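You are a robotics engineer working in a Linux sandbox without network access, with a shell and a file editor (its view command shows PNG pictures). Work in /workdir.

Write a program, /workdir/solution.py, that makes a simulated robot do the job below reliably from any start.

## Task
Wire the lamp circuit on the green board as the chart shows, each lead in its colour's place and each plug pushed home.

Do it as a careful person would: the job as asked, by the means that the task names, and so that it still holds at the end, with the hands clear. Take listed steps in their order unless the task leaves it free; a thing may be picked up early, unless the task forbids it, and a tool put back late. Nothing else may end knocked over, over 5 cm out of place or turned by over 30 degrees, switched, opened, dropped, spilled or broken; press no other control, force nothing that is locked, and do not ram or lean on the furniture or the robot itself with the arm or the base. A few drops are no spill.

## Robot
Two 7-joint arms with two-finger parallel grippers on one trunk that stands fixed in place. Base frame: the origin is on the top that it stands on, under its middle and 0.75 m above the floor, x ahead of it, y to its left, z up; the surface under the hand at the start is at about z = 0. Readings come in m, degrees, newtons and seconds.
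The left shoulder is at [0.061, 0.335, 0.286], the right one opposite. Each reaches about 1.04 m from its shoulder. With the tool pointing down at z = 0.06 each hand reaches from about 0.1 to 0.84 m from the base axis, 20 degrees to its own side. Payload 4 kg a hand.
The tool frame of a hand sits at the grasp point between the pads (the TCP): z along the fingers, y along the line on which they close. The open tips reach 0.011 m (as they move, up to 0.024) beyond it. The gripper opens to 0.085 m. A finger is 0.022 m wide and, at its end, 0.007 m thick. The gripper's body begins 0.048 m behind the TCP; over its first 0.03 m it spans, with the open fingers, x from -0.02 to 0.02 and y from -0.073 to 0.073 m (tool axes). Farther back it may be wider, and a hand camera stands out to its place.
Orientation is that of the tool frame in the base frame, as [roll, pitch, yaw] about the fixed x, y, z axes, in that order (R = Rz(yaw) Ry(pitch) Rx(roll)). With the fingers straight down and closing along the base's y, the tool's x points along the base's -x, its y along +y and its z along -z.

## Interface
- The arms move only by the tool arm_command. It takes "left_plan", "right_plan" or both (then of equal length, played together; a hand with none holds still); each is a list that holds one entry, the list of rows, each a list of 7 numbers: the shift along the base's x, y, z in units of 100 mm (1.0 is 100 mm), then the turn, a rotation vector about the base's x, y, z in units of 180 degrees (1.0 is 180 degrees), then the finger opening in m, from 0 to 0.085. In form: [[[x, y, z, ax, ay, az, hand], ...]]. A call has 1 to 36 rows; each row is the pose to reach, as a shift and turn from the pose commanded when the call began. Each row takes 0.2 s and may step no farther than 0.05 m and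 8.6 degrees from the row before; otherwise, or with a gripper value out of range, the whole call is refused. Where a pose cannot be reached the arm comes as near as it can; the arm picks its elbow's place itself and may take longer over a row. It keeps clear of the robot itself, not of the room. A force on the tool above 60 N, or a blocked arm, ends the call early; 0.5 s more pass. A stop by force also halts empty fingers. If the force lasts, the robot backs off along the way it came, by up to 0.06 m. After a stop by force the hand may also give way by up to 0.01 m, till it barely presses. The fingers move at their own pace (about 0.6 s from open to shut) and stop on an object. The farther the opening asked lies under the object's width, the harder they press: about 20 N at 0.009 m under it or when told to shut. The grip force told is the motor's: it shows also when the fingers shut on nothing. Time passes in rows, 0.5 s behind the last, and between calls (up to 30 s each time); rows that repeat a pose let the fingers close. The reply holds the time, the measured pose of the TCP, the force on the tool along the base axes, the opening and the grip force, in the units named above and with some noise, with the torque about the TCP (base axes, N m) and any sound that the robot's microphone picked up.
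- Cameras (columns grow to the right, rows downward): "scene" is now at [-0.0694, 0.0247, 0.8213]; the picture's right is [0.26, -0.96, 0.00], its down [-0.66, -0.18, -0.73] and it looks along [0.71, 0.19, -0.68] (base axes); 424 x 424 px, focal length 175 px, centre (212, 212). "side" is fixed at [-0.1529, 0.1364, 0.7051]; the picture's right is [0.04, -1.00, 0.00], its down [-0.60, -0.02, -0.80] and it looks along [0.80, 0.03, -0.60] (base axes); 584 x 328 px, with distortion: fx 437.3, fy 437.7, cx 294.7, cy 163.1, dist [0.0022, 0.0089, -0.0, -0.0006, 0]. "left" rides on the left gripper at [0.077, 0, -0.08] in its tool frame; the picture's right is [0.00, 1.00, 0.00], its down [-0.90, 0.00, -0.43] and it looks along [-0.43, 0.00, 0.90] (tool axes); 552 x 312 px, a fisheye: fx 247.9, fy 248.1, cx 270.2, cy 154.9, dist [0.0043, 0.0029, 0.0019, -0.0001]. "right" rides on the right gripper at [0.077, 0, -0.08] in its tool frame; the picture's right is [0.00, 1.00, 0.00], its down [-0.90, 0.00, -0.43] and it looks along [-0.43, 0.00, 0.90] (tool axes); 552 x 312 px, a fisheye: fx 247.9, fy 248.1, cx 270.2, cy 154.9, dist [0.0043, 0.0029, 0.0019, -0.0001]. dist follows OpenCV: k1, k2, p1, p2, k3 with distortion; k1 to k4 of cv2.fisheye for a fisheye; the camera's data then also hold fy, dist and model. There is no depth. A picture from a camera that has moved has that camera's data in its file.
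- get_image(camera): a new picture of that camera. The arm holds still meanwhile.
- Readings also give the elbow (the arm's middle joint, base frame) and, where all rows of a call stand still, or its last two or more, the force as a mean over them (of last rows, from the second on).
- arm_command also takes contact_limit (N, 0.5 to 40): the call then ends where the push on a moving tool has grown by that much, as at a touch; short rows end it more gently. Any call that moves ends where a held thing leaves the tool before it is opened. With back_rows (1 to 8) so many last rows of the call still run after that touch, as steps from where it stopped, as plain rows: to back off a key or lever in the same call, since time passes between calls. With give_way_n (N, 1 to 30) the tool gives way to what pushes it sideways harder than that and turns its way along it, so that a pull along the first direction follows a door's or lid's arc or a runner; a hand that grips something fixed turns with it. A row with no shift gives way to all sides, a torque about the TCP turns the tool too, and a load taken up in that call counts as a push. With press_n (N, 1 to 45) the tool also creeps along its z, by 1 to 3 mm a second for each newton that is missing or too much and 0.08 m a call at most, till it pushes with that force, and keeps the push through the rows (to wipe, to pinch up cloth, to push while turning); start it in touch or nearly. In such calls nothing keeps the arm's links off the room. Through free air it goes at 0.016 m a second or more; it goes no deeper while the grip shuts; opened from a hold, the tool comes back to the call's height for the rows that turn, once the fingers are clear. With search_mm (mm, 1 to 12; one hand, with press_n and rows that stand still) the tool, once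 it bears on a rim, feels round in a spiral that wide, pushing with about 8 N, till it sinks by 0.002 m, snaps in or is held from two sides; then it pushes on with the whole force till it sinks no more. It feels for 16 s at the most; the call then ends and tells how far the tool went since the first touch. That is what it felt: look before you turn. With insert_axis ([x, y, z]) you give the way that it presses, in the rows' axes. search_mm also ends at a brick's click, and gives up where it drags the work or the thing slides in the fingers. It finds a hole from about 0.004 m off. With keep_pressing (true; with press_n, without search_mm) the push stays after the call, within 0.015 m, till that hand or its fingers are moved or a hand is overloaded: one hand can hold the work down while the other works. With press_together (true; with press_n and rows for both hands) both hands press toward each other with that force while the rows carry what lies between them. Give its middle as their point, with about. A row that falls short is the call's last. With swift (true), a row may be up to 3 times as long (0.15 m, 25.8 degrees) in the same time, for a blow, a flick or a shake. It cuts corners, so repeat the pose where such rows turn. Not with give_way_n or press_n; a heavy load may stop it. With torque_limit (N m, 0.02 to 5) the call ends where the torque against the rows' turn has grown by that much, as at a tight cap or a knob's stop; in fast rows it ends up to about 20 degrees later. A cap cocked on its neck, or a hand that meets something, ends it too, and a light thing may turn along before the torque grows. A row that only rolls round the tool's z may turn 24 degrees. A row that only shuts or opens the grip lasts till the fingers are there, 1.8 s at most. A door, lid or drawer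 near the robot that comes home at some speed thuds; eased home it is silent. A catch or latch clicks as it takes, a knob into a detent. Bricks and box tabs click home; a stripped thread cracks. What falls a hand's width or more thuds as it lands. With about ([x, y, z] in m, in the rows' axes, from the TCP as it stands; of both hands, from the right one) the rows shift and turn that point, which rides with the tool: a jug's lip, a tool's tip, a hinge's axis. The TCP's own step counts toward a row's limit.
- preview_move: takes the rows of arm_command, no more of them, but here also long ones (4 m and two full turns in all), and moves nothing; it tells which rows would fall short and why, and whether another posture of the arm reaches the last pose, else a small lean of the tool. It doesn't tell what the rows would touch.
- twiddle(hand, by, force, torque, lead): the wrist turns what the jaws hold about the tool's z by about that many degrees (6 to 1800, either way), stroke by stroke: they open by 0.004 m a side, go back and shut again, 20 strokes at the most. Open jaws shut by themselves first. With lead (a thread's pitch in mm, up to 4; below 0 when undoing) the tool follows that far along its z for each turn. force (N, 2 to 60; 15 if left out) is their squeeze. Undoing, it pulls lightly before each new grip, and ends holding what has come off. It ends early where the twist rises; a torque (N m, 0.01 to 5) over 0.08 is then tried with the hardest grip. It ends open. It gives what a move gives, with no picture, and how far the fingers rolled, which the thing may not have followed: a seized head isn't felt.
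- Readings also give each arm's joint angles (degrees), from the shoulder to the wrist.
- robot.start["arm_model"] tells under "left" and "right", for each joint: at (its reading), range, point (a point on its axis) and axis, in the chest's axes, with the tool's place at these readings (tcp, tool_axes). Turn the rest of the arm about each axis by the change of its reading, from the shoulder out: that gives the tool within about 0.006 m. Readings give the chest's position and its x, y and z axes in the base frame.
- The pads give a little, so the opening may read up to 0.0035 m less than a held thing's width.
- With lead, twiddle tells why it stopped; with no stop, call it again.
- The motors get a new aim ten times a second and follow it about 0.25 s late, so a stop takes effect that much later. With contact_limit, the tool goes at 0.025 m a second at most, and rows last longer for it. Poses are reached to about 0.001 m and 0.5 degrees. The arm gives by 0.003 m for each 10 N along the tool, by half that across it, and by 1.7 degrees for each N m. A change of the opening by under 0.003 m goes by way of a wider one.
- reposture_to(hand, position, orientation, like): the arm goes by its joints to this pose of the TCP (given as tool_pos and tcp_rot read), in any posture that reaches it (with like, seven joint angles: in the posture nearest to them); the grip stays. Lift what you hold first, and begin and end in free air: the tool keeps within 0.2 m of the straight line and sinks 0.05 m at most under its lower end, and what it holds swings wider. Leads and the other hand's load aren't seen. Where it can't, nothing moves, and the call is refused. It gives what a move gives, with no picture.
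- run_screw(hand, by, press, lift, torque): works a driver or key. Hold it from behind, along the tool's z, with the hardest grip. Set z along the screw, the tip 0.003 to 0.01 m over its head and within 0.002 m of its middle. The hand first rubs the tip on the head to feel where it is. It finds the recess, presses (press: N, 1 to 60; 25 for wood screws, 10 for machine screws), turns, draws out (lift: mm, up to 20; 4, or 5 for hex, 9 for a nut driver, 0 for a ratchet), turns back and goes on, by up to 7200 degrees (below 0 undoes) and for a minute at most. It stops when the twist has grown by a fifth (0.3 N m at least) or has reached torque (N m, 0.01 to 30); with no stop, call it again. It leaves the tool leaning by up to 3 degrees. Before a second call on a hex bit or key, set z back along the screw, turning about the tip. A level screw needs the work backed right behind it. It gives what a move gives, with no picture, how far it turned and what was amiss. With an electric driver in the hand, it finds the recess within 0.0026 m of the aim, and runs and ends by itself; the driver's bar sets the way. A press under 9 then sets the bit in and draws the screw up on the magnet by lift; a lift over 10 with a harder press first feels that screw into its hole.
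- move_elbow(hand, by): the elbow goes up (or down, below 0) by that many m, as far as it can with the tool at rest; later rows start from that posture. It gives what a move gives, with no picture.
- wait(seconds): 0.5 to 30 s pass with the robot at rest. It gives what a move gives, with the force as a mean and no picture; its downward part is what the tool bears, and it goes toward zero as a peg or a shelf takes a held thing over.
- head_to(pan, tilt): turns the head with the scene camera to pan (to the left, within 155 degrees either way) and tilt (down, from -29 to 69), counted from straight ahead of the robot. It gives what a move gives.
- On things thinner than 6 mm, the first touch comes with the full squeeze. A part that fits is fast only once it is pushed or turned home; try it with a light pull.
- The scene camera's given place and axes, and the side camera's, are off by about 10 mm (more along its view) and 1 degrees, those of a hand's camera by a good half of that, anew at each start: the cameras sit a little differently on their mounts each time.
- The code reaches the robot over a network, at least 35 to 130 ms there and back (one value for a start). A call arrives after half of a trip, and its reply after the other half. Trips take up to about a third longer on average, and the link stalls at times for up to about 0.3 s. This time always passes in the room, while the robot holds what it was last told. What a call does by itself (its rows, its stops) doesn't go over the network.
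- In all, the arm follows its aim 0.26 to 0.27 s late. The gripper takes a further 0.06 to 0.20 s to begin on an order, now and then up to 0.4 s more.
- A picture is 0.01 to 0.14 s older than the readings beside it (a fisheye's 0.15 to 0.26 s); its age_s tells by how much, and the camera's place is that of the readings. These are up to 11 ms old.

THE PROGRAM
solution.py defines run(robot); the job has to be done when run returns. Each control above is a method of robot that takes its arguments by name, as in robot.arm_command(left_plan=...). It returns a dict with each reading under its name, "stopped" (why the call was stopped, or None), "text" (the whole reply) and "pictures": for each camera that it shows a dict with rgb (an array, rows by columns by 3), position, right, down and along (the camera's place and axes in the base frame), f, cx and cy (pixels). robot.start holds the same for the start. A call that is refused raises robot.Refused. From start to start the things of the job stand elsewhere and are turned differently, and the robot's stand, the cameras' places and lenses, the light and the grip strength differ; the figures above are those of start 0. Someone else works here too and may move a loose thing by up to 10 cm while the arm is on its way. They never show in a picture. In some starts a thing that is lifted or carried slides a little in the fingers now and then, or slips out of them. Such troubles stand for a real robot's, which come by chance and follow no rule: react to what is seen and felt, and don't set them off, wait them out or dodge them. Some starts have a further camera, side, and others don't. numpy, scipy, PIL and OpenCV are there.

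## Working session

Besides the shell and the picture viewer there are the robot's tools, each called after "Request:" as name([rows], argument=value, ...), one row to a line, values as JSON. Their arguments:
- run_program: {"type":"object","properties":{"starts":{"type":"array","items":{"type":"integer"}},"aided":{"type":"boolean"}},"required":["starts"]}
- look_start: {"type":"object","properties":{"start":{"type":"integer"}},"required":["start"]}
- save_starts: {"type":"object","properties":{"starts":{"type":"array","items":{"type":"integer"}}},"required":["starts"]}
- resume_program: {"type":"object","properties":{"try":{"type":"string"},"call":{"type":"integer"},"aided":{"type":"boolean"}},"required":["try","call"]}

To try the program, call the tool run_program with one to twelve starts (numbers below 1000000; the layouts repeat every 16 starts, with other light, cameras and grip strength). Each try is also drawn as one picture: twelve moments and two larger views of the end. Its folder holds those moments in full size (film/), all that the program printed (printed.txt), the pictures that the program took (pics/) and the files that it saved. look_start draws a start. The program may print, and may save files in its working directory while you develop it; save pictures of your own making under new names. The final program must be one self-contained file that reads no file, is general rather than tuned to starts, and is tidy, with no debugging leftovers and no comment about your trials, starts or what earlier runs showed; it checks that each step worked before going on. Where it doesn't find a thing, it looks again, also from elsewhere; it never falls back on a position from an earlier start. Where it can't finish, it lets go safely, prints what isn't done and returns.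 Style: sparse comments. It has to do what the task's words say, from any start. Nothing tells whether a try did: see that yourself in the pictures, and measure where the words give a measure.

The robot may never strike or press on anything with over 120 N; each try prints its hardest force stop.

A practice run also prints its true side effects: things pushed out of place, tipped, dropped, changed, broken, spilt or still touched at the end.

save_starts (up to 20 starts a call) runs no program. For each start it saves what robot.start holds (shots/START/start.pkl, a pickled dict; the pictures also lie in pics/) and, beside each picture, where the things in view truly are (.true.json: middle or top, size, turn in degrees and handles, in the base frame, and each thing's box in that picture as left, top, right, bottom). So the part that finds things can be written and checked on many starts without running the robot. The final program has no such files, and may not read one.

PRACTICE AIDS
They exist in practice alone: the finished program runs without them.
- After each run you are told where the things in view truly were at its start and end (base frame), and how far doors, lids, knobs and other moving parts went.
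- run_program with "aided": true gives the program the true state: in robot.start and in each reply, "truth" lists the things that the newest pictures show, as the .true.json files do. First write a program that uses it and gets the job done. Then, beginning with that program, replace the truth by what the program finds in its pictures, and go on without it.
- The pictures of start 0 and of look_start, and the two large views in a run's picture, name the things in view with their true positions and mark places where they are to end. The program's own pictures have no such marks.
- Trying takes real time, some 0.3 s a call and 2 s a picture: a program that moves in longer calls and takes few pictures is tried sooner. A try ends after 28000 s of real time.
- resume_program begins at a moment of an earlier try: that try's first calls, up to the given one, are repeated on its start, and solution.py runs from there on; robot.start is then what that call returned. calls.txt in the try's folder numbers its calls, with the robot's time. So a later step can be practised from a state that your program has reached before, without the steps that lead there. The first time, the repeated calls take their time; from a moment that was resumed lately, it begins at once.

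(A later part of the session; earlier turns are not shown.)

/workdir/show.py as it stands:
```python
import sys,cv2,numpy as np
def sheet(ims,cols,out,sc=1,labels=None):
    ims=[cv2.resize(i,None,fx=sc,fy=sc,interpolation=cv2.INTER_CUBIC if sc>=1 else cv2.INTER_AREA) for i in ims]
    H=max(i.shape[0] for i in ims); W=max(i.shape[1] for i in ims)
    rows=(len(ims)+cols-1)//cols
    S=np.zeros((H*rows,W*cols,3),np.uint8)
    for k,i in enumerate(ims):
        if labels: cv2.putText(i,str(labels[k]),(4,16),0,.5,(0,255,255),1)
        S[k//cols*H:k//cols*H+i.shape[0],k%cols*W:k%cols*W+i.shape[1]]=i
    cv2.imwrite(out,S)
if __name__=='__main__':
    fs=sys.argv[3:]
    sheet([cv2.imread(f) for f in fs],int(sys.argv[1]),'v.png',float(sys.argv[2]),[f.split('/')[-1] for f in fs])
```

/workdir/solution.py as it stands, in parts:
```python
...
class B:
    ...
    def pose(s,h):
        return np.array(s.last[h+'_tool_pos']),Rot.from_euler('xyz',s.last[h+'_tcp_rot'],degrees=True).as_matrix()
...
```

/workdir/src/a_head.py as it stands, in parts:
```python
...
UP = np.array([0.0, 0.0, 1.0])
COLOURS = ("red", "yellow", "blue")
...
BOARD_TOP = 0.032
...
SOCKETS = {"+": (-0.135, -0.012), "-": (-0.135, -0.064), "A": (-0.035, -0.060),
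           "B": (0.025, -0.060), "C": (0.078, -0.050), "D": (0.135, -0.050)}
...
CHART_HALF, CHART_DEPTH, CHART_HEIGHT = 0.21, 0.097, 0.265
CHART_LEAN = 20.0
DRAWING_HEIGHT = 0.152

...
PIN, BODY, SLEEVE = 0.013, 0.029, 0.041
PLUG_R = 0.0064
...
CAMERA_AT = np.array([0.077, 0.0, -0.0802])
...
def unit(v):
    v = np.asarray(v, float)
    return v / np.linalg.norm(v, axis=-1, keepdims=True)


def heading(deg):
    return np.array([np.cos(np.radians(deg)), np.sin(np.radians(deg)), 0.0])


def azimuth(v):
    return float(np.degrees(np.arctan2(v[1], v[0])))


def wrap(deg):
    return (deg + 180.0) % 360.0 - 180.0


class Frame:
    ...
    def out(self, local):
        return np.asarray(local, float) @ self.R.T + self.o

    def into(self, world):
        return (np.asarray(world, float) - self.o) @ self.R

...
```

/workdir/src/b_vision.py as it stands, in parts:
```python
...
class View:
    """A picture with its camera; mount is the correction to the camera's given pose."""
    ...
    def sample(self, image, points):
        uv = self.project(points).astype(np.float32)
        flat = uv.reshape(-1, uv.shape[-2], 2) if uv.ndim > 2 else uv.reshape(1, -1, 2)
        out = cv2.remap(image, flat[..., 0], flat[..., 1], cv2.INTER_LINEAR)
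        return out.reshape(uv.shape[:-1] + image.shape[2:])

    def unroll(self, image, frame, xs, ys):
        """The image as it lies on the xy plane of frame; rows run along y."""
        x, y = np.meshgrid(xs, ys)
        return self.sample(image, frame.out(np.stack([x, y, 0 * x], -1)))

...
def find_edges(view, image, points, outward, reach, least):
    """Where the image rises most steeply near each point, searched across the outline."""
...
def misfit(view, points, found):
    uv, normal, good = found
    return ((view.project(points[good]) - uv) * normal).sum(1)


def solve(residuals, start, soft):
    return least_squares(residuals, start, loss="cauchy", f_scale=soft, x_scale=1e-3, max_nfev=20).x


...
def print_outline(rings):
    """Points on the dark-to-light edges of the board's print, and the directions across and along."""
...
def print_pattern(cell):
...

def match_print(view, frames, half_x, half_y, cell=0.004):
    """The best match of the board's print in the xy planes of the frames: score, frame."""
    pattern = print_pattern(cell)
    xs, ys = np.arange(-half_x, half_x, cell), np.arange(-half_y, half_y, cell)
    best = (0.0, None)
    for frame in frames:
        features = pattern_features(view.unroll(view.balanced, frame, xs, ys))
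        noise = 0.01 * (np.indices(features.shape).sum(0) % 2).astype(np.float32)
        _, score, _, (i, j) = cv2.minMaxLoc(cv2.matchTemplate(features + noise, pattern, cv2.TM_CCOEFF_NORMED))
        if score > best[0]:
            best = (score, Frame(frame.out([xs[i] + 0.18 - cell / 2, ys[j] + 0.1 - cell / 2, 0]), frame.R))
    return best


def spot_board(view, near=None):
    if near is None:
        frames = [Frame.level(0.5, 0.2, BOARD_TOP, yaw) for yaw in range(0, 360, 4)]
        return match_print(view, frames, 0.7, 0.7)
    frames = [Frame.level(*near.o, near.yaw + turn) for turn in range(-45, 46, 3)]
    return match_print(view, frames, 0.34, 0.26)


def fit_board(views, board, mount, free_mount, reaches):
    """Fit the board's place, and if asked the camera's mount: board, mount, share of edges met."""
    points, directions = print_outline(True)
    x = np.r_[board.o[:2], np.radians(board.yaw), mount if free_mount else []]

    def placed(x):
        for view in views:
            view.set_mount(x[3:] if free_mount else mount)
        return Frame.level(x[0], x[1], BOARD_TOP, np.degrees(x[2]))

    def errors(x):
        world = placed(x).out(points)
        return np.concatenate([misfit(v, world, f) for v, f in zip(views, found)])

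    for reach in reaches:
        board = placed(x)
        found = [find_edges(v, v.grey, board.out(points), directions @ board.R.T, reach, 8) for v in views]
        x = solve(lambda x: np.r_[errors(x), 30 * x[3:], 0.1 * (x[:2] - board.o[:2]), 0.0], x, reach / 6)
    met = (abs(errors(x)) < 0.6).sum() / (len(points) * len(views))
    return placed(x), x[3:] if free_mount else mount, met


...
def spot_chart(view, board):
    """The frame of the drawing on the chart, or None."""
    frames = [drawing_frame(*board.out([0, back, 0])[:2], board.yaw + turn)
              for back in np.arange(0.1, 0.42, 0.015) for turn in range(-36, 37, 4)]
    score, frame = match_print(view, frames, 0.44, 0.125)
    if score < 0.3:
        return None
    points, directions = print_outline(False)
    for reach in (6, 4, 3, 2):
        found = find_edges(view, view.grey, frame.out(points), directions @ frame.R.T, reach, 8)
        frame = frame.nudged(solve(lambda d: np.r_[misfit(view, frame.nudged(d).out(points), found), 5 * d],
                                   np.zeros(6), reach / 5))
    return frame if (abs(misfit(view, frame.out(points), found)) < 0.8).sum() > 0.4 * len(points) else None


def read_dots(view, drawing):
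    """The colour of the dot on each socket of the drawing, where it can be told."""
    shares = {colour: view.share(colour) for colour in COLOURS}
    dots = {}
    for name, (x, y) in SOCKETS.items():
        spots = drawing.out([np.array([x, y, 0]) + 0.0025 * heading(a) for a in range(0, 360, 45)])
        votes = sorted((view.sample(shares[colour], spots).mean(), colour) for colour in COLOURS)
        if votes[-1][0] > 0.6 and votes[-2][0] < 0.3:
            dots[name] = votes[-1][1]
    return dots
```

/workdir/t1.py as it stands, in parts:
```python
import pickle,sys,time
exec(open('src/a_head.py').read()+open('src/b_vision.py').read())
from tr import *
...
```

```bash
cd /workdir; python3 - <<'E'
import re
p='src/a_head.py'; s=open(p).read()
s=s.replace("CHART_LEAN = 20.0\nDRAWING_HEIGHT = 0.152","CHART_LEAN = 30.0\nDRAWING_HEIGHT, DRAWING_SCALE = 0.147, 1.08")
open(p,'w').write(s)
p='src/b_vision.py'; s=open(p).read()
s=s.replace('''def match_print(view, frames, half_x, half_y, cell=0.004):
    """The best match of the board's print in the xy planes of the frames: score, frame."""
    pattern = print_pattern(cell)
    xs, ys = np.arange(-half_x, half_x, cell), np.arange(-half_y, half_y, cell)
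''','''def match_print(view, frames, half_x, half_y, scale=1.0):
    """The best match of the board's print in the xy planes of the frames: score, frame."""
    pattern, cell = print_pattern(0.004), 0.004 * scale
    xs, ys = np.arange(-half_x, half_x, cell), np.arange(-half_y, half_y, cell)
''').replace('''frame.out([xs[i] + 0.18 - cell / 2, ys[j] + 0.1 - cell / 2, 0]), frame.R))''','''frame.out([xs[i] + 0.178 * scale, ys[j] + 0.098 * scale, 0]), frame.R))''')
s=s.replace("match_print(view, frames, 0.44, 0.125)","match_print(view, frames, 0.46, 0.135, DRAWING_SCALE)").replace('''    points, directions = print_outline(False)
''','''    points, directions = print_outline(False)
    points = points * DRAWING_SCALE
''').replace("drawing.out([np.array([x, y, 0]) + 0.0025","drawing.out([DRAWING_SCALE * np.array([x, y, 0]) + 0.0025")
open(p,'w').write(s)
E
cat > src/c_plug.py <<'E'
# ---------------------------------------------------------------- plugs

class Plug(Frame):
    """Origin in the front face of the body, z out along the pin, y level or along the jaws."""

    @classmethod
    def lying(cls, front, pointing):
        axis = heading(pointing)
        return cls(front, np.column_stack([UP, np.cross(axis, UP), axis]))

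    @property
    def axis(self):
        return self.R[:, 2]

    @property
    def middle(self):
        return self.at(BODY / 2)

    def at(self, back):
        return self.o - back * self.axis

    def nudged(self, d):
        frame = super().nudged(d)
        return Plug(frame.o, frame.R)


def plug_radius(back):
    return np.interp(back, [0, BODY, BODY + 0.003, SLEEVE], [PLUG_R, PLUG_R, 0.0039, 0.0027])


def plug_probes():
    """Points back and aside from the front face, weighted for what is and is not coloured there."""
    groups = (([(b, s) for b in np.arange(0.003, 0.028, 0.004) for s in (-0.004, 0, 0.004)], 0.8),
              ([(b, 0) for b in (0.033, 0.036, 0.039, 0.043)], 0.2),
              ([(b, s) for b in np.arange(0.002, 0.042, 0.005) for s in (-0.0095, 0.0095)], -0.5),
              ([(b, s) for b in (0.035, 0.039) for s in (-0.0065, 0.0065)], -0.15),
              ([(b, s) for b in (-0.003, -0.007, -0.011) for s in (-0.004, 0, 0, 0, 0.004)], -0.5))
    return (np.array([p for points, _ in groups for p in points]),
            np.array([weight / len(points) for points, weight in groups for _ in points]))


def match_plug(view, share, middle):
    """The best level plug near a point: score, plug."""
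    probes, weights = plug_probes()
    turns = np.radians(np.arange(0, 360, 5))
    axes = np.stack([np.cos(turns), np.sin(turns), 0 * turns], 1)
    body = (BODY / 2 - probes[:, 0, None]) * axes[:, None] + probes[:, 1, None] * np.cross(UP, axes)[:, None]
    for step, count in ((0.003, 3), (0.001, 2)):
        spots = middle + step * np.array([(i, j, 0) for i in range(-count, count + 1) for j in range(-count, count + 1)])
        scores = view.sample(share, spots[:, None, None] + body) @ weights
        i, j = np.unravel_index(scores.argmax(), scores.shape)
        middle = spots[i]
    return float(scores[i, j]), Plug.lying(middle + axes[j] * BODY / 2, np.degrees(turns[j]))


def spot_plugs(view, colour, area, half_x, half_y):
    """Plugs of a colour that lie in the xy plane of area: (score, plug), the best first."""
    cell, share = 0.0015, view.share(colour)
    xs, ys = np.arange(-half_x, half_x, cell), np.arange(-half_y, half_y, cell)
    thick = cv2.GaussianBlur(view.unroll(share, area, xs, ys), (0, 0), 0.005 / cell)
    found = []
    for _ in range(12):
        _, peak, _, (i, j) = cv2.minMaxLoc(thick)
        if peak < 0.4:
            break
        cv2.circle(thick, (i, j), int(0.02 / cell), 0, -1)
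        found.append(match_plug(view, share, area.out([xs[i], ys[j], 0])))
    kept = []
    for score, plug in sorted(found, key=lambda f: -f[0]):
        if score > 0.5 and all(np.linalg.norm(plug.middle - other.middle) > 0.02 for _, other in kept):
            kept.append((score, plug))
    return kept


def plug_outline(view, plug):
    """The coloured part's outline as the camera sees it, in the plug's frame: points, directions."""
    eye, axis = plug.into(view.camera.o), np.array([0.0, 0.0, 1.0])
    facing = unit(eye * [1, 1, 0])
    aside = np.cross(axis, facing)
    points, inward, along = [], [], []
    for back in np.r_[np.linspace(0.002, BODY - 0.002, 14), np.linspace(BODY + 0.0045, SLEEVE - 0.001, 4)]:
        for side in (-1, 1):
            points.append(side * plug_radius(back) * aside - back * axis)
            inward.append(-side * aside)
            along.append(axis)
    rim = facing * (-1 if eye[2] > 0 else 1)
    for a in np.radians([-60, -50, -40, -30, 30, 40, 50, 60]):
        points.append(PLUG_R * (np.cos(a) * rim + np.sin(a) * aside))
        inward.append(-axis)
        along.append(np.cos(a) * aside - np.sin(a) * rim)
    return np.array(points), np.array([inward, along])


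def fit_plug(views, colour, plug, slack, reaches=(4, 2.5, 1.5)):
    """Refine a plug's pose; slack is how far each of its six freedoms may be off. Gives plug, share met."""
    tints = [view.tint(colour) for view in views]
    d = np.zeros(6)

    def errors(d):
        now = plug.nudged(d)
        return np.concatenate([misfit(v, now.out(o[0]), f) for v, o, f in zip(views, outlines, found)])

    for reach in reaches:
        now = plug.nudged(d)
        outlines = [plug_outline(view, now) for view in views]
        found = [find_edges(view, tint, now.out(points), directions @ now.R.T, reach, 5)
                 for view, tint, (points, directions) in zip(views, tints, outlines)]
        d = solve(lambda d: np.r_[softened(errors(d), reach / 3), 0.6 * d / slack], d, None)
    return plug.nudged(d), (abs(errors(d)) < 1.2).sum() / sum(len(o[0]) for o in outlines)


E
python3 - <<'E'
p='/workdir/src/b_vision.py'; s=open(p).read()
s=s.replace('''def solve(residuals, start, soft):
    return least_squares(residuals, start, loss="cauchy", f_scale=soft, x_scale=1e-3, max_nfev=20).x
''','''def softened(errors, scale):
    return np.sign(errors) * scale * np.sqrt(np.log1p((errors / scale) ** 2))


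def solve(residuals, start):
    return least_squares(residuals, start, x_scale=1e-3, max_nfev=25).x
''')
s=s.replace("solve(lambda x: np.r_[errors(x), 30 * x[3:], 0.1 * (x[:2] - board.o[:2]), 0.0], x, reach / 6)","solve(lambda x: np.r_[softened(errors(x), reach / 5), 30 * x[3:], x[:2] - board.o[:2]], x)")
s=s.replace('''solve(lambda d: np.r_[misfit(view, frame.nudged(d).out(points), found), 5 * d],
                                   np.zeros(6), reach / 5))''','''solve(
            lambda d: np.r_[softened(misfit(view, frame.nudged(d).out(points), found), reach / 4), 5 * d], np.zeros(6)))''')
open(p,'w').write(s)
p='/workdir/src/c_plug.py'; s=open(p).read()
s=s.replace(", d, None)",", d)")
open(p,'w').write(s)
E
cat > src/d_hand.py <<'E'
# ---------------------------------------------------------------- the arm

FLIP = np.diag([1.0, -1.0, -1.0])


def attitude(turn, tilt, roll=0.0):
    """Tool axes with the camera towards azimuth turn, and the fingers tilted that way from straight down."""
    return Rot.from_euler("ZYX", [turn, -tilt, roll], degrees=True).as_matrix() @ FLIP


def angles_of(axes):
    return Rot.from_matrix(axes @ FLIP).as_euler("ZYX", degrees=True) * [1, -1, 1]


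class Hand:
    def __init__(self, robot, side):
        self.robot, self.side, self.reply = robot, side, robot.start
        self.opening = float(np.clip(self.read("grip_width"), 0, 0.085))
        self.turn = 180.0
        self.offset = np.zeros(3)
        self.mount = np.zeros(6)

    def read(self, name):
        return np.array(self.reply[f"{self.side}_{name}"], float)

    @property
    def tool(self):
        return Frame(self.read("tool_pos") + self.offset, Rot.from_euler("xyz", self.read("tcp_rot"), degrees=True).as_matrix())

    @property
    def angles(self):
        turn, tilt, roll = angles_of(self.tool.R)
        return np.array([self.turn + wrap(turn - self.turn), tilt, roll])

    def look(self):
        view = View(self.robot.get_image(camera=self.side)["pictures"][self.side], self.mount)
        self.offset = self.offset + view.given.o - self.tool.out(CAMERA_AT)
        return view

    def rows(self, poses, start):
        return [[[*map(float, (pose.o - start.o) * 10),
                  *map(float, Rot.from_matrix(pose.R @ start.R.T).as_rotvec() / np.pi), self.opening] for pose in poses]]

    def play(self, poses, **options):
        start = self.tool
        for i in range(0, len(poses), 22):
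            part = poses[i:i + 22]
            self.reply = self.robot.arm_command(**{f"{self.side}_plan": self.rows(part, start)}, **options)
            self.turn += wrap(angles_of(self.tool.R)[0] - self.turn)
            start = part[-1]
            if self.reply["stopped"] or np.linalg.norm(self.tool.o - start.o) > 0.02:
                break

    def go(self, *stops, opening=None, pace=1.0, rest=2, **options):
        """Move through stops, each a place and (turn, tilt); tells whether the last one was reached."""
        if opening is not None:
            self.opening = float(opening)
        path = np.array([np.r_[self.tool.o, self.angles]] + [np.r_[place, angles, 0.0][:6] for place, angles in stops])
        steps = np.diff(path, axis=0)
        effort = np.maximum(np.linalg.norm(steps[:, :3], axis=1) / 0.04, np.linalg.norm(steps[:, 3:], axis=1) / 6.5)
        marks = np.r_[0, np.cumsum(effort / pace + 1e-9)]
        count = int(np.ceil(marks[-1])) + 2
        speed = np.minimum(np.minimum(np.arange(1, count + 1), np.arange(count, 0, -1)), 3.0)
        times = np.r_[np.cumsum(speed) / speed.sum(), np.ones(rest)] * marks[-1]
        track = np.column_stack([np.interp(times, marks, column) for column in path.T])
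        poses = [Frame(row[:3], attitude(*row[3:])) for row in track]
        self.play(poses, **options)
        return self.is_at(poses[-1])

    def is_at(self, pose):
        off = np.degrees(Rot.from_matrix(self.tool.R @ pose.R.T).magnitude())
        return np.linalg.norm(self.tool.o - pose.o) < 0.005 and off < 2.5

    def shift(self, by, rows=2, rest=1, **options):
        tool = self.tool
        parts = np.r_[np.arange(1, rows + 1) / rows, np.ones(rest)]
        self.play([Frame(tool.o + part * np.asarray(by), tool.R) for part in parts], **options)

    def grip(self, opening, rows=4):
        self.opening = float(opening)
        self.play([self.tool] * rows)
        return float(self.read("grip_width"))


E
cat > src/dev.py <<'E'
import pickle
LOG=[]
class Spy:
    def __init__(s,r): s.r=r; s.start=r.start; s.Refused=r.Refused; s.last=r.start; s.n=0
    def __getattr__(s,name):
        f=getattr(s.r,name)
        def call(**kw):
            r=f(**kw); s.n+=1
            if name=='get_image':
                LOG.append((s.n,kw['camera'],{**s.last,**r})); print(f'   #{s.n} pic',kw['camera'],len(LOG)-1)
            elif name!='preview_move':
                s.last=r; h='right' if 'right_plan' in kw or kw.get('hand')=='right' else 'left'
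                ex={k:v for k,v in r.items() if k not in s.start and k not in('truth','pictures')}
                a=angles_of(Rot.from_euler('xyz',r[h+'_tcp_rot'],degrees=True).as_matrix())
                print(f'   #{s.n} {r["time"]}',name[:4],h[0],{k:v for k,v in kw.items() if 'plan' not in k} or '',r[h+'_tool_pos'],a.round().astype(int),'F',r[h+'_wrist_force'],'w',r[h+'_grip_width'],'q',np.round(r[h+'_joint angles']).astype(int),r['stopped'] or '',ex or '')
            return r
        return call
def dump():
    pickle.dump(LOG,open('log.pkl','wb'))
def true(name,near=None):
    T=[t for t in LOG[-1][2].get('truth',[]) if t['name']==name]
    return [(t['centre'],t.get('tilt'),t.get('yaw')) for t in T]
E
cat > src/exp1.py <<'E'
def run(robot):
    robot=Spy(robot)
    try: exp(robot)
    finally: dump()
def exp(robot):
    L,R=Hand(robot,'left'),Hand(robot,'right')
    sc,board=spot_board(View(robot.start['pictures']['left']))
    R.go(([.30,-.22,.3],(180,0)))
    y=board.yaw; views=[]
    for p,a in (((0,-.13,.25),(y+90,10)),((.1,-.12,.2),(y,10)),((0,-.04,.27),(y-90,-20)),((0,-.13,.22),(y-90,8))):
        L.go((board.out(p),a)); views.append(L.look())
    board,L.mount,met=fit_board(views,board,L.mount,True,(12,8,5,3,2,2)); print(board.o,board.yaw,L.mount,met)
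    ch=spot_chart(views[2],board); print(ch and (ch.o,read_dots(views[2],ch)))
    area=Frame(board.out([0,-.2,PLUG_R-BOARD_TOP]),board.R)
    for c in COLOURS: print(c,[(round(s,2),p.at(.014).round(4),round(azimuth(p.axis))) for s,p in spot_plugs(views[3],c,area,.45,.2)],true(c+' plug'))
    col='blue'
    plug=max([p for s,p in spot_plugs(views[3],col,area,.45,.2) if board.into(p.o)[1]<-.09],key=lambda p:board.into(p.o)[0])
    a=50
    def grasp(plug):
        phi=azimuth(plug.axis); C=plug.at(.021)*[1,1,0]+.001*UP
        return C-attitude(phi,a)@[-.011,0,.024],(phi,a)
    p,A=grasp(plug)
    L.go((p+.2*UP,(A[0],0)),(p+.07*UP,A)); v1=L.look()
    s,plug=spot_plugs(v1,col,Frame(plug.middle,np.eye(3)),.05,.05)[0]
    plug,met=fit_plug([v1],col,plug,np.array([.001,.01,.01,.3,.03,1])); print(plug.at(.014),plug.axis,met,true(col+' plug'))
    p,A=grasp(plug); L.go((p+.015*UP,A),opening=.03); v2=L.look()
    plug2,met=fit_plug([v1,v2],col,plug,np.array([.003,.01,.01,.3,.1,1])); print(plug2.at(.014),plug2.axis,met)
    plug,met=fit_plug([v2],col,plug,np.array([.0002,.01,.01,.3,.003,1])); print(plug.at(.014),plug.axis,met)
    p,A=grasp(plug); L.go((p+.005*UP,A)); print('want',p,L.tool.o,L.offset)
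    L.shift(-.012*UP,rows=12,contact_limit=3); print('want',p,L.tool.o); print(L.reply['text'])
    L.shift(.0025*UP); L.look()
    L.grip(0); L.look(); t=L.tool; held=Plug(t.into(plug.o),t.R.T@plug.R); print(held.o,held.axis)
    L.shift(.03*UP); L.look(); print(true(col+' plug'),L.tool.out(held.at(.014)))
    S=board.out([*SOCKETS['D'],0]); A=(-95,a-90)
    tgt=S+(PIN+.01)*UP-attitude(*A)@held.o
    L.go((L.tool.o+.05*UP,L.angles),(L.tool.o+.08*UP,(L.angles[0],0)),(tgt+.05*UP,(-60,-10)),(tgt+.03*UP,A),(tgt,A)); v=L.look()
    print(true(col+' plug'),L.tool.out(held.at(.014)),'S',S)
    for i in range(3):
        L.shift(tgt-L.tool.o); print('err',((L.tool.o-tgt)*1e3).round(2))
    L.look()
    robot.get_image(camera='side')
    L.shift(-.03*UP,rows=30,contact_limit=4); print(L.reply['text']); L.look()
    print('front',((L.tool.out(held.o)-S)*1e3).round(2),true(col+' plug'))
    for i in range(6):
        L.shift(-.002*UP,rest=2); print('front',((L.tool.out(held.o)-S)*1e3).round(2))
        if abs(L.read('wrist_force')[2])>22: break
    L.look(); print(true(col+' plug'))
    L.grip(.03); L.look(); t=L.tool
    L.shift(-.05*t.R[:,2]); L.look(); L.shift(.1*UP,rows=4); L.look(); print(true(col+' plug'))
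E
cat src/a_head.py src/b_vision.py src/c_plug.py src/d_hand.py src/dev.py src/exp1.py > solution.py; python3 -c "import solution"
```

```text
(no output)
```

Request:
run_program(starts=[0], aided=true)

```text
start 0: the program ran to its end; ended at 71 s after 45 calls; force stops 0; side effects: none; picture: runs/004_start0/film.png
truly, at the start (base frame, m): red lead middle [0.683, 0.279, 0.003]; red plug middle [0.545, 0.118, 0.006], turned -76.0 degrees; red plug middle [0.822, 0.439, 0.006], turned -79.0 degrees; yellow lead middle [0.533, 0.177, 0.003]; yellow plug middle [0.396, 0.016, 0.006], turned -100.0 degrees; yellow plug middle [0.67, 0.339, 0.006], turned -106.0 degrees; blue lead middle [0.541, 0.29, 0.003]; blue plug middle [0.402, 0.13, 0.006], turned -126.0 degrees; blue plug middle [0.68, 0.45, 0.006], turned -64.0 degrees; slide switch middle [0.412, 0.403, 0.044], slid to 0.0 (shut 0.0, open 0.014); wiring chart middle [0.237, 0.558, 0.133], turned 43.0 degrees; circuit board middle [0.44, 0.39, 0.033], turned 42.0 degrees
truly, at the end (base frame, m): red lead middle [0.683, 0.279, 0.003]; red plug middle [0.545, 0.118, 0.006], turned -76.0 degrees; red plug middle [0.822, 0.439, 0.006], turned -79.0 degrees; yellow lead middle [0.533, 0.177, 0.003]; yellow plug middle [0.396, 0.016, 0.006], turned -100.0 degrees; yellow plug middle [0.67, 0.339, 0.006], turned -106.0 degrees; blue lead middle [0.486, 0.346, 0.055]; blue plug middle [0.428, 0.158, 0.007], turned -24.0 degrees; blue plug middle [0.574, 0.444, 0.046], turned 87.0 degrees; slide switch middle [0.412, 0.403, 0.044], slid to 0.0 (shut 0.0, open 0.014); circuit board middle [0.44, 0.39, 0.033], turned 42.0 degrees; wiring chart middle [0.237, 0.558, 0.133],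 turned 43.0 degrees
truly, parts that move: slide switch slides from 0 (shut) to 14 (open) mm: 0 at the start, 0 to 0 on the way, 0 at the end
'left_mean force': [-0.5, 0.93, 1.59], 'right_mean force': [0.19, 0.05, 0.28], "left joints allow a turn about the tool's z of": [140.0, -310.0]}
front [0.44 0.65 8.96]
   #34 59.6 arm_ l  [0.5709, 0.421, 0.0709] [-95 -40   0] F [1.6, 1.7, 2.4] w 0.0127 q [  4  50 -13  94  60  62  40]  {'left_mean force': [0.88, 1.31, 2.57], 'right_mean force': [-0.1, 0.03, -0.13], "left joints allow a turn about the tool's z of": [140.0, -310.0]}
front [0.31 0.34 7.36]
   #35 61.0 arm_ l  [0.5711, 0.4211, 0.0701] [-95 -40   0] F [-0.8, 0.4, 5.1] w 0.0127 q [  4  50 -13  94  59  62  40]  {'left_mean force': [-1.01, 0.88, 5.7], 'right_mean force': [-0.1, -0.01, -0.42], "left joints allow a turn about the tool's z of": [140.0, -310.0]}
front [0.42 0.5  6.6 ]
   #36 62.6 arm_ l  [0.5714, 0.4211, 0.0693] [-95 -40   0] F [-2.3, 0.9, 8.2] w 0.0127 q [  4  51 -13  94  60  62  40]  {'left_mean force': [-1.8, 0.47, 7.57], 'right_mean force': [0.12, 0.06, 0.17], "left joints allow a turn about the tool's z of": [140.0, -310.0]}
front [0.68 0.56 5.84]
   #37 64.0 arm_ l  [0.5716, 0.4207, 0.0684] [-95 -40   0] F [-0.5, 0.1, 8.9] w 0.0127 q [  4  51 -13  94  60  62  39]  {'left_mean force': [-0.91, 0.38, 9.53], 'right_mean force': [0.18, -0.17, 0.26], "left joints allow a turn about the tool's z of": [140.0, -310.0]}
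front [0.98 0.21 4.99]
   #38 65.3 arm_ l  [0.5715, 0.421, 0.0647] [-95 -40   0] F [-1.6, -0.1, 8.4] w 0.0127 q [  4  51 -13  94  60  62  39]  {'left_mean force': [-1.64, -0.75, 7.79], 'right_mean force': [0.11, 0.19, 0.24], "left joints allow a turn about the tool's z of": [140.0, -310.0], 'heard': 'snap'}
front [0.84 0.4  1.2 ]
   #39 pic left 13
[([0.428, 0.158, 0.007], 88, -24.0), ([0.574, 0.444, 0.046], 1, 87.0)]
   #40 67.6 arm_ l  [0.5716, 0.4209, 0.0647] [-95 -40   0] F [-0.3, 0.1, 0.0] w 0.0296 q [  4  51 -13  94  60  62  39]  {'left_mean force': [-0.15, 0.02, 0.24], 'right_mean force': [-0.03, -0.08, 0.13], "left joints allow a turn about the tool's z of": [140.0, -310.0]}
   #41 pic left 14
   #42 68.9 arm_ l  [0.5677, 0.3882, 0.0996] [-95 -40   0] F [0.1, 0.6, -1.1] w 0.03 q [  7  48 -15  92  56  67  42]  {"left joints allow a turn about the tool's z of": [140.0, -310.0]}
   #43 pic left 15
   #44 70.5 arm_ l  [0.5689, 0.3891, 0.1993] [-95 -40   0] F [0.4, 0.7, 0.0] w 0.03 q [  6  39 -17  88  51  76  52]  {"left joints allow a turn about the tool's z of": [130.0, -320.0]}
   #45 pic left 16
[([0.428, 0.158, 0.007], 88, -24.0), ([0.574, 0.444, 0.046], 1, 87.0)]
```

```bash
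cd /workdir; sed -E "s/'right_mean force': \[[^]]*\],? ?//; s/\"(left|right) joints allow[^]]*\]//" runs/004_start0/printed.txt | grep -v -E '^(left_|right_|chest|head|time)' | head -62 | cut -c1-330; cat > pics.py <<'E'
import sys,pickle
from show import sheet
L=pickle.load(open(sys.argv[1]+'/log.pkl','rb'))
idx=[int(i) for i in sys.argv[4:]]
def im(i):
    e=L[i]; return e[2]['pictures'][e[1]]['rgb'][:,:,::-1].copy()
sheet([im(i) for i in idx],int(sys.argv[2]),'v.png',float(sys.argv[3]),idx)
E
python3 pics.py runs/004_start0 3 1.0 2 3 4 5 7 8 9 11 12 13 15 16
```

```text
   #1 6.6 arm_ r  [0.299, -0.2199, 0.2998] [180   0   0] F [0.6, 0.0, -0.3] w 0.0853 q [ 27  -5   2 113   0  72 155]  {'left_mean force': [0.03, 0.19, 0.05], }
   #2 9.6 arm_ l  [0.5255, 0.2972, 0.2802] [134  10   0] F [-0.4, 0.6, 0.2] w 0.0853 q [  21   29   22   75   -4   85 -134]  {'left_mean force': [0.0, -0.18, -0.07], }
   #3 pic left 0
   #4 13.9 arm_ l  [0.592, 0.373, 0.2338] [44 10  0] F [-1.0, 0.0, 0.2] w 0.0853 q [  1  29   3  83   6  61 -46]  {'left_mean force': [0.32, 0.2, 0.23], }
   #5 pic left 1
   #6 18.4 arm_ l  [0.463, 0.3616, 0.3019] [-46 -20   0] F [-0.2, 0.0, -0.4] w 0.0853 q [ -6  26 -17  79  19  93  34]  {'left_mean force': [-0.26, 0.14, -0.27], }
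   #7 pic left 2
   #8 20.8 arm_ l  [0.5267, 0.2975, 0.2518] [-46   7   0] F [0.1, -0.1, -0.9] w 0.0853 q [-16  23 -24  91   4  62  39]  {'left_mean force': [0.32, -0.36, -0.03], }
   #9 pic left 3
[0.44016334 0.39064772 0.032     ] 42.35285724731443 [ 0.00281849 -0.00054472  0.0011139  -0.0071425  -0.0084263   0.00891864] 0.8680555555555556
(array([0.24139617, 0.55222108, 0.144682  ]), {'-': 'blue', 'A': 'red', 'B': 'yellow', 'C': 'yellow', 'D': 'blue'})
red [(1.0, array([0.5439, 0.1162, 0.0064]), -130), (0.93, array([0.8247, 0.4428, 0.0064]), 50), (0.5, array([0.4439, 0.328 , 0.0064]), -20)] [([0.545, 0.118, 0.006], 90, -76.0), ([0.822, 0.439, 0.006], 90, -79.0)]
yellow [(1.0, array([0.6712, 0.3413, 0.0064]), 50), (0.92, array([0.3928, 0.0107, 0.0064]), -130), (0.58, array([0.4174, 0.037 , 0.0064]), 35), (0.58, array([0.6496, 0.3191, 0.0064]), -145)] [([0.396, 0.016, 0.006], 90, -100.0), ([0.67, 0.339, 0.006], 90, -106.0)]
blue [(0.98, array([0.4001, 0.1272, 0.0064]), -130), (0.96, array([0.6825, 0.4533, 0.0064]), 50)] [([0.402, 0.13, 0.006], 90, -126.0), ([0.68, 0.45, 0.006], 90, -64.0)]
   #10 28.9 arm_ l  [0.6712, 0.4389, 0.1286] [50 37  0] F [-0.2, 0.4, 0.1] w 0.0853 q [ 24  44  32  96  22  22 -73]  {}
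   #11 30.5 arm_ l  [0.6707, 0.4375, 0.0937] [50 50  0] F [0.2, -0.6, -0.3] w 0.0853 q [ 41  59  52 104  22   6 -89]  {'left_mean force': [-0.07, 0.23, 0.36], }
   #12 pic left 4
[0.67931275 0.44930479 0.00640894] [ 0.6497225   0.76017109 -0.00076204] 0.9772727272727273 [([0.402, 0.13, 0.006], 90, -126.0), ([0.68, 0.45, 0.006], 90, -64.0)]
   #13 32.5 arm_ l  [0.6678, 0.4363, 0.0404] [50 50  0] F [0.5, -0.4, -0.3] w 0.0299 q [ 41  67  53 105  18   0 -91]  {'left_mean force': [0.27, 0.32, -0.1], }
   #14 pic left 5
[0.67912107 0.4487898  0.00873464] [ 0.65155654  0.75744875 -0.04177881] 0.9659090909090909
[0.67969723 0.4491851  0.00638067] [ 0.65463306  0.75594246 -0.00256041] 1.0
   #15 34.4 arm_ l  [0.6682, 0.4343, 0.0291] [49 50  0] F [0.8, -0.9, -1.1] w 0.0299 q [ 42  68  52 104  18   0 -91]  {'left_mean force': [0.11, -0.06, -0.16], }
want [0.66770799 0.43534044 0.02485339] [0.66778056 0.4345161  0.02946427] [-0.00041944  0.0002161   0.00036427]
   #16 35.8 arm_ l {'contact_limit': 3} [0.6682, 0.4338, 0.0275] [49 50  0] F [0.5, -0.2, 0.1] w 0.0299 q [ 42  69  52 104  18   0 -91] stopped in row 4 (left hand): the force on the tool changed by as much as was asked; the commanded pose now lies on the row's line, as far along as the tool got {, 'stopped in row 4 (left hand)'
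want [0.66770799 0.43534044 0.02485339] [0.66778056 0.4340161  0.02786427]
left joints allow a turn about the tool's z of: [350.0, -270.0]
stopped in row 4 (left hand): the force on the tool changed by as much as was asked; the commanded pose now lies on the row's line, as far along as the tool got
   #17 37.0 arm_ l  [0.6689, 0.4342, 0.0297] [49 50  0] F [0.0, -0.8, 0.1] w 0.0299 q [ 41  68  52 104  18   0 -91]  {}
   #18 pic left 6
   #19 38.6 arm_ l  [0.669, 0.4342, 0.0297] [49 50  0] F [-0.4, 0.1, -0.1] w 0.0127 q [ 41  68  52 104  18   0 -91]  {'left_mean force': [-0.04, -0.21, 0.07], }
   #20 pic left 7
[ 0.00254834 -0.00120651  0.03966627] [0.64216186 0.0007908  0.76656867]
   #21 39.9 arm_ l  [0.6688, 0.4337, 0.0598] [49 50  0] F [0.2, 0.9, 0.3] w 0.0127 q [ 42  64  52 105  19   2 -89]  {}
   #22 pic left 8
[([0.403, 0.132, 0.006], 90, 135.0), ([0.681, 0.448, 0.037], 90, -34.0)] [0.67909723 0.4484851  0.03668067]
   #23 44.9 arm_ l  [0.5996, 0.426, 0.1379] [-27  -7   0] F [-0.1, 0.2, -0.2] w 0.0127 q [-16  46 -17  71  17  71  25]  {}
   #24 48.7 arm_ l  [0.5701, 0.4212, 0.0856] [-95 -40   0] F [-0.3, -0.5, 0.0] w 0.0127 q [  4  49 -14  94  58  63  42]  {'left_mean force': [-0.03, -0.12, -0.18], }
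   #25 pic left 9
[([0.423, 0.161, 0.007], 90, -23.0), ([0.572, 0.444, 0.066], 1, 87.0)] [0.57290255 0.44505825 0.06776967] S [0.57361441 0.44464599 0.032     ]
   #26 50.0 arm_ l  [0.5704, 0.42, 0.0876] [-95 -40   0] F [0.1, -0.5, -0.6] w 0.0127 q [  4  48 -14  94  58  63  42]  {}
err [-0.44 -0.71  0.85]
   #27 51.1 arm_ l  [0.5714, 0.4217, 0.0862] [-95 -40   0] F [0.2, -0.2, -0.6] w 0.0127 q [  4  49 -14  94  58  63  42]  {}
err [ 0.56  0.99 -0.55]
   #28 52.3 arm_ l  [0.5718, 0.4206, 0.0875] [-95 -40   0] F [-1.4, 0.3, 0.3] w 0.0127 q [  4  48 -14  94  58  63  42]  {}
err [ 0.96 -0.11  0.75]
   #29 pic left 10
   #30 pic side 11
   #31 56.8 arm_ l {'contact_limit': 4} [0.571, 0.4218, 0.072] [-95 -40   0] F [1.8, 0.5, -2.4] w 0.0127 q [  4  50 -13  94  59  62  40] stopped in row 18 (left hand): the force on the tool changed by as much as was asked; the commanded pose now lies on the row's line, as far along as the tool got {, 'stopped in row 18 (left han
left joints allow a turn about the tool's z of: [140.0, -310.0]
stopped in row 18 (left hand): the force on the tool changed by as much as was asked; the commanded pose now lies on the row's line, as far along as the tool got
   #32 pic left 12
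front [0.34 0.97 8.34] [([0.424, 0.16, 0.007], 88, -26.0), ([0.573, 0.445, 0.053], 1, 86.0)]
   #33 58.3 arm_ l  [0.5712, 0.4213, 0.0725] [-95 -40   0] F [-1.3, 1.5, 3.2] w 0.0127 q [  4  50 -13  94  59  62  40]  {'left_mean force': [-0.5, 0.93, 1.59], }
front [0.44 0.65 8.96]
   #34 59.6 arm_ l  [0.5709, 0.421, 0.0709] [-95 -40   0] F [1.6, 1.7, 2.4] w 0.0127 q [  4  50 -13  94  60  62  40]  {'left_mean force': [0.88, 1.31, 2.57], }
front [0.31 0.34 7.36]
   #35 61.0 arm_ l  [0.5711, 0.4211, 0.0701] [-95 -40   0] F [-0.8, 0.4, 5.1] w 0.0127 q [  4  50 -13  94  59  62  40]  {'left_mean force': [-1.01, 0.88, 5.7], }
front [0.42 0.5  6.6 ]
   #36 62.6 arm_ l  [0.5714, 0.4211, 0.0693] [-95 -40   0] F [-2.3, 0.9, 8.2] w 0.0127 q [  4  51 -13  94  60  62  40]  {'left_mean force': [-1.8, 0.47, 7.57], }
front [0.68 0.56 5.84]
   #37 64.0 arm_ l  [0.5716, 0.4207, 0.0684] [-95 -40   0] F [-0.5, 0.1, 8.9] w 0.0127 q [  4  51 -13  94  60  62  39]  {'left_mean force': [-0.91, 0.38, 9.53], }
```

View /workdir/v.png

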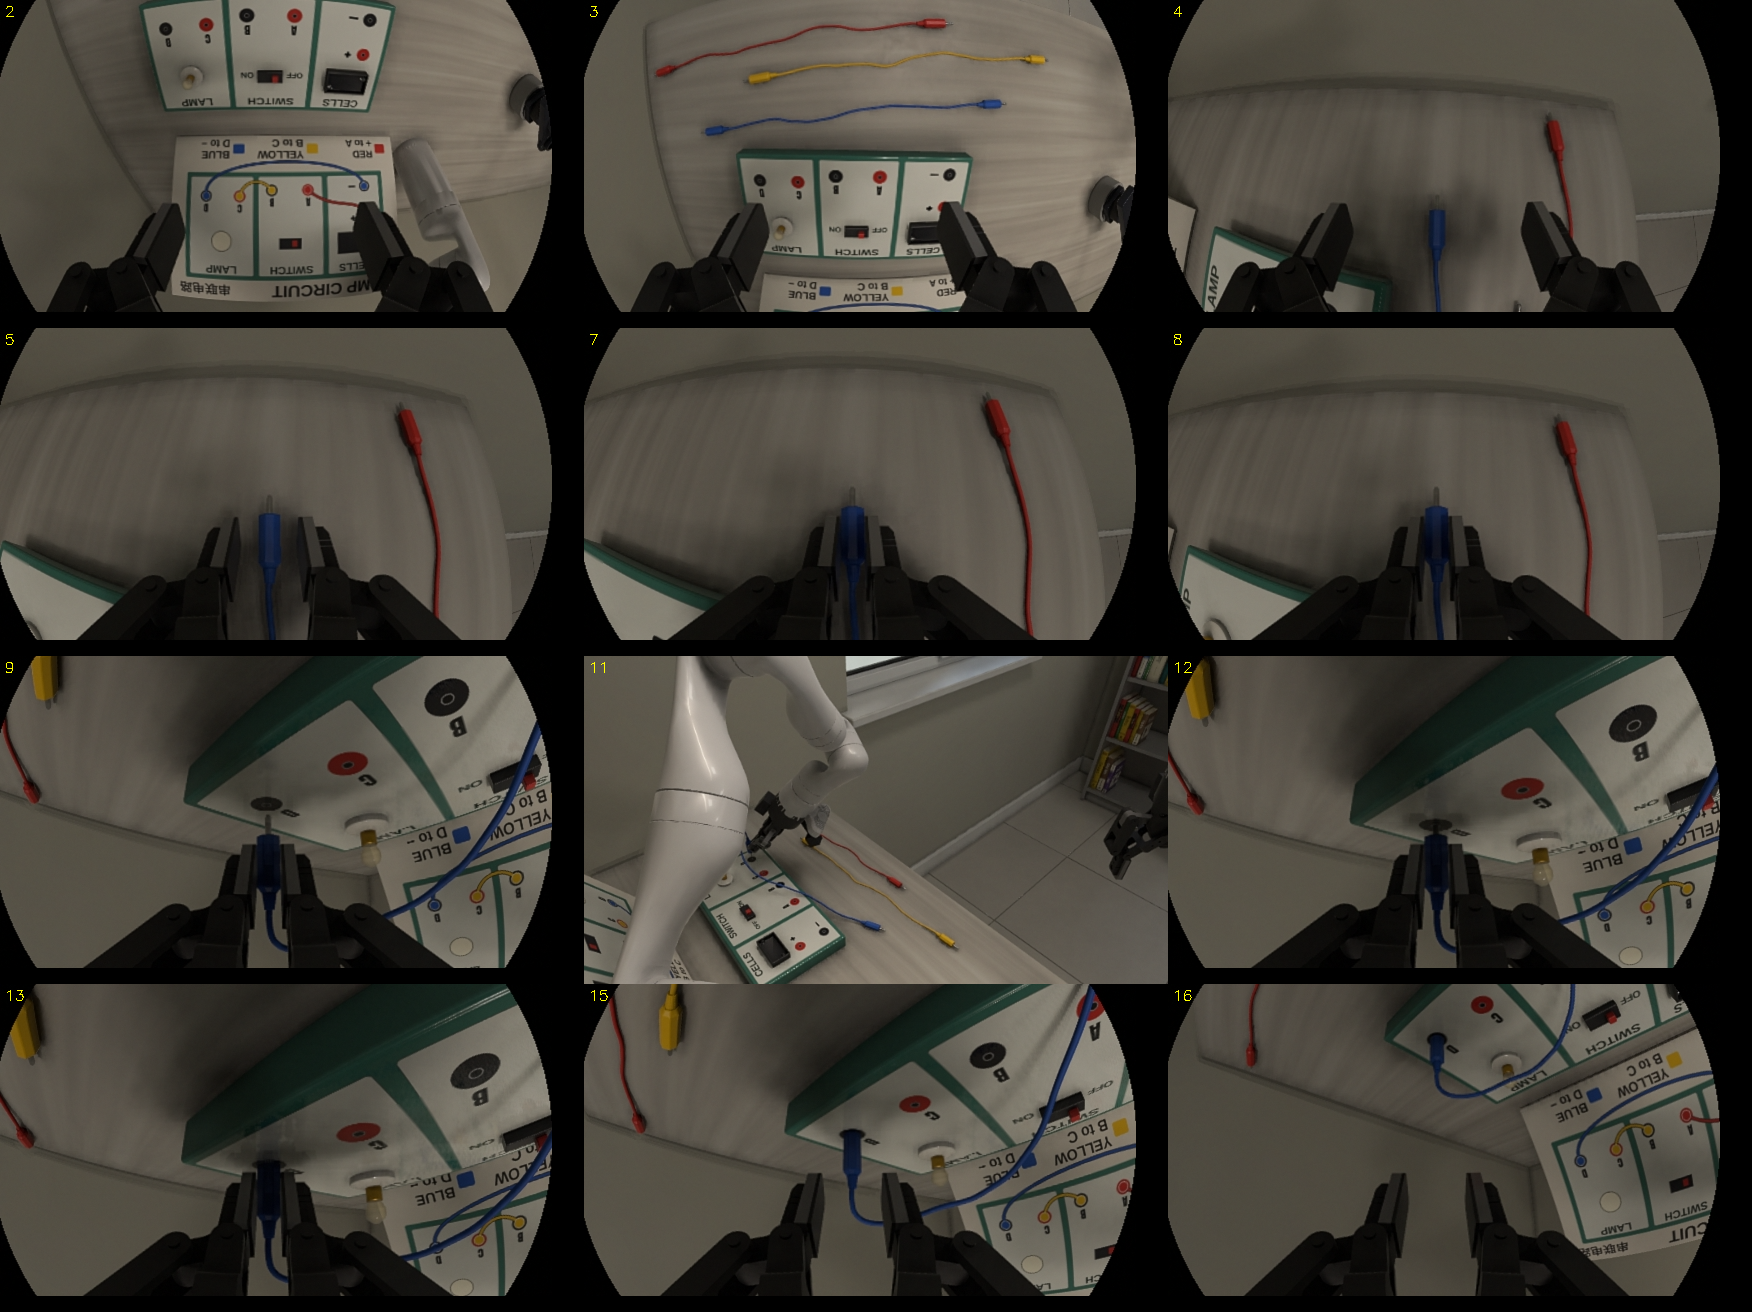

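```bash
cd /workdir; python3 - <<'E'
p='src/dev.py'; s=open(p).read()
s=s.replace("""ex={k:v for k,v in r.items() if k not in s.start and k not in('truth','pictures')}""","""ex={k[:40]:v for k,v in r.items() if not k.startswith(('left_','right_','chest','head','stopped')) and 'joints allow' not in k and k not in('truth','pictures','text','time')}""")
s=s.replace("""'F',r[h+'_wrist_force']""","""'F',r.get(h+'_mean force',r[h+'_wrist_force'])""").replace("r['stopped'] or ''","(r['stopped'] or '')[:75]")
open(p,'w').write(s)
E
cat > src/exp2.py <<'E'
def run(robot):
    robot=Spy(robot)
    try: exp(robot)
    finally: dump()
def exp(robot):
    L=Hand(robot,'left'); L.turn=-95; L.opening=0.; L.look()
    S=np.array([0.57361441,0.44464599,0.032]); held=np.array([0.00254834,-0.00120651,0.03966627])
    def front(): return L.tool.out(held)-S
    f,l=heading(-95),heading(-5)
    for off in (1.5*f,2.5*f,3.5*f,-1.5*f,-2.5*f,-3.5*f,2.5*l,-2.5*l):
        L.shift(off*1e-3+.017*UP-front()); a=front()
        L.shift(-.012*UP,rows=12,contact_limit=4); b=front()
        print('TEST',np.round([off@f,off@l],1),'before',np.round([a@f*1e3,a@l*1e3,a[2]*1e3],1),'after',np.round([b@f*1e3,b@l*1e3,b[2]*1e3],1))
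        L.shift((.017-front()[2])*UP)
    L.look(); print(true('blue plug'),L.tool.out(held)+.014*UP)
    L.shift(3.2e-3*f+.0145*UP-front())
    L.shift([0,0,0],rows=2,rest=0,press_n=16,search_mm=5,insert_axis=[0,0,-1]); print(front()*1e3)
    L.look(); print(true('blue plug'),L.tool.out(held)+.014*UP)
    L.shift([0,0,0],rows=3,rest=0); print(front()*1e3)
    for i in range(8):
        L.shift(.001*UP,rest=2); print(front()*1e3)
    L.look(); print(true('blue plug'),L.tool.out(held)+.014*UP)
E
cat src/a_head.py src/b_vision.py src/c_plug.py src/d_hand.py src/dev.py src/exp2.py > solution.py
```

```text
(no output)
```

Request:
resume_program(try="004_start0", call=28, aided=true)

```text
start 0: the program ran to its end; ended at 121 s after 39 calls; force stops 0; side effects: lc blue plug minus is still touched; picture: runs/005_start0/film.png
truly, at the start (base frame, m): red lead middle [0.683, 0.279, 0.003]; red plug middle [0.545, 0.118, 0.006], turned -76.0 degrees; red plug middle [0.822, 0.439, 0.006], turned -79.0 degrees; yellow lead middle [0.533, 0.177, 0.003]; yellow plug middle [0.396, 0.016, 0.006], turned -100.0 degrees; yellow plug middle [0.67, 0.339, 0.006], turned -106.0 degrees; blue lead middle [0.541, 0.29, 0.003]; blue plug middle [0.402, 0.13, 0.006], turned -126.0 degrees; blue plug middle [0.68, 0.45, 0.006], turned -64.0 degrees; slide switch middle [0.412, 0.403, 0.044], slid to 0.0 (shut 0.0, open 0.014); wiring chart middle [0.237, 0.558, 0.133], turned 43.0 degrees; circuit board middle [0.44, 0.39, 0.033], turned 42.0 degrees
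truly, at the end (base frame, m): red lead middle [0.683, 0.279, 0.003]; red plug middle [0.545, 0.118, 0.006], turned -76.0 degrees; red plug middle [0.822, 0.439, 0.006], turned -79.0 degrees; yellow lead middle [0.533, 0.177, 0.003]; yellow plug middle [0.396, 0.016, 0.006], turned -100.0 degrees; yellow plug middle [0.67, 0.339, 0.006], turned -106.0 degrees; blue lead middle [0.482, 0.347, 0.058]; blue plug middle [0.427, 0.158, 0.007], turned -24.0 degrees; blue plug middle [0.565, 0.444, 0.061], turned 90.0 degrees; circuit board middle [0.44, 0.39, 0.033], turned 42.0 degrees; slide switch middle [0.412, 0.403, 0.044], slid to 0.0 (shut 0.0, open 0.014); wiring chart middle [0.237, 0.558, 0.133], turned 43.0 degrees
truly, parts that move: slide switch slides from 0 (shut) to 14 (open) mm: 0 at the start, 0 to 0 on the way, 0 at the end
in row 8 (left hand): the force on the tool changed by as much as w 
TEST [ 0.  -2.5] before [ 0.2 -3.1 17.2] after [ 0.1 -3.  14.1]
   #25 89.8 arm_ l  [0.5678, 0.4207, 0.0804] [-95 -40   0] F [-0.1, 0.1, 0.0] w 0.0127 q [  4  49 -13  95  58  62  41]  
   #26 pic left 1
[([0.428, 0.158, 0.007], 88, -23.0), ([0.57, 0.443, 0.061], 4, 87.0)] [0.57052572 0.44451872 0.06256975]
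   #27 91.1 arm_ l  [0.5703, 0.4175, 0.0785] [-95 -40   0] F [-0.6, 0.3, -0.2] w 0.0127 q [  5  49 -13  94  58  62  41]  
   #28 108.3 arm_ l {'press_n': 16, 'search_mm': 5, 'insert_axis': [0, 0, -1]} [0.5659, 0.42, 0.0719] [-95 -40   1] F [-0.06, -0.17, 7.51] w 0.0134 q [  5  49 -12  96  60  60  39]  {'the left tool went since the first touch': [-0.005, 0.0021, -0.0061]}
[-4.34759173 -0.79019398  8.16907474]
   #29 pic left 2
[([0.428, 0.158, 0.007], 88, -23.0), ([0.568, 0.442, 0.059], 8, 89.0)] [0.56946953 0.44415897 0.05416383]
   #30 109.5 arm_ l  [0.5658, 0.4201, 0.0718] [-95 -40   1] F [2.86, -1.56, 7.17] w 0.0134 q [  5  49 -12  96  60  60  39]  
[-4.24001537 -0.33140776  8.10494164]
   #31 110.9 arm_ l  [0.565, 0.4206, 0.0718] [-95 -40   1] F [3.18, -1.24, 6.21] w 0.0134 q [  5  49 -12  96  60  60  39]  
[-5.11362119  0.12109724  8.06133763]
   #32 112.3 arm_ l  [0.5646, 0.4208, 0.0718] [-95 -40   1] F [1.95, -0.91, 4.76] w 0.0134 q [  5  49 -12  96  59  60  39]  
[-5.67924817  0.3385403   8.05441617]
   #33 113.9 arm_ l  [0.5637, 0.4212, 0.0719] [-95 -40   1] F [1.66, -1.11, 3.46] w 0.0134 q [  5  49 -12  96  59  60  40]  
[-6.60735226  0.74007968  8.15229406]
   #34 115.2 arm_ l  [0.5625, 0.4218, 0.072] [-95 -40   0] F [1.21, -0.85, 2.59] w 0.0134 q [  5  49 -12  96  59  60  40]  
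[-8.01370513  1.36375551  8.24648296]
   #35 116.6 arm_ l  [0.562, 0.4224, 0.072] [-95 -40   0] F [0.44, -0.34, 0.83] w 0.0134 q [  5  49 -12  96  59  60  40]  
[-8.61576737  1.91760811  8.20202692]
   #36 118.0 arm_ l  [0.5622, 0.4221, 0.0728] [-95 -40   0] F [0.09, -0.09, 0.03] w 0.0134 q [  5  49 -12  96  59  60  40]  
[-8.34696286  1.60982985  9.00368874]
   #37 119.4 arm_ l  [0.5625, 0.4215, 0.0738] [-95 -40   0] F [0.21, 0.39, -0.1] w 0.0134 q [  5  49 -12  96  59  61  40]  
[-8.04696286  1.00982985 10.00368874]
   #38 120.8 arm_ l  [0.5631, 0.4217, 0.0747] [-95 -40   0] F [-0.04, 0.0, -0.58] w 0.0134 q [  5  49 -12  96  59  61  40]  
[-7.51576737  1.21760811 10.90202692]
   #39 pic left 3
[([0.427, 0.158, 0.007], 87, -24.0), ([0.565, 0.444, 0.061], 8, 90.0)] [0.56587946 0.44562054 0.05689976]
```

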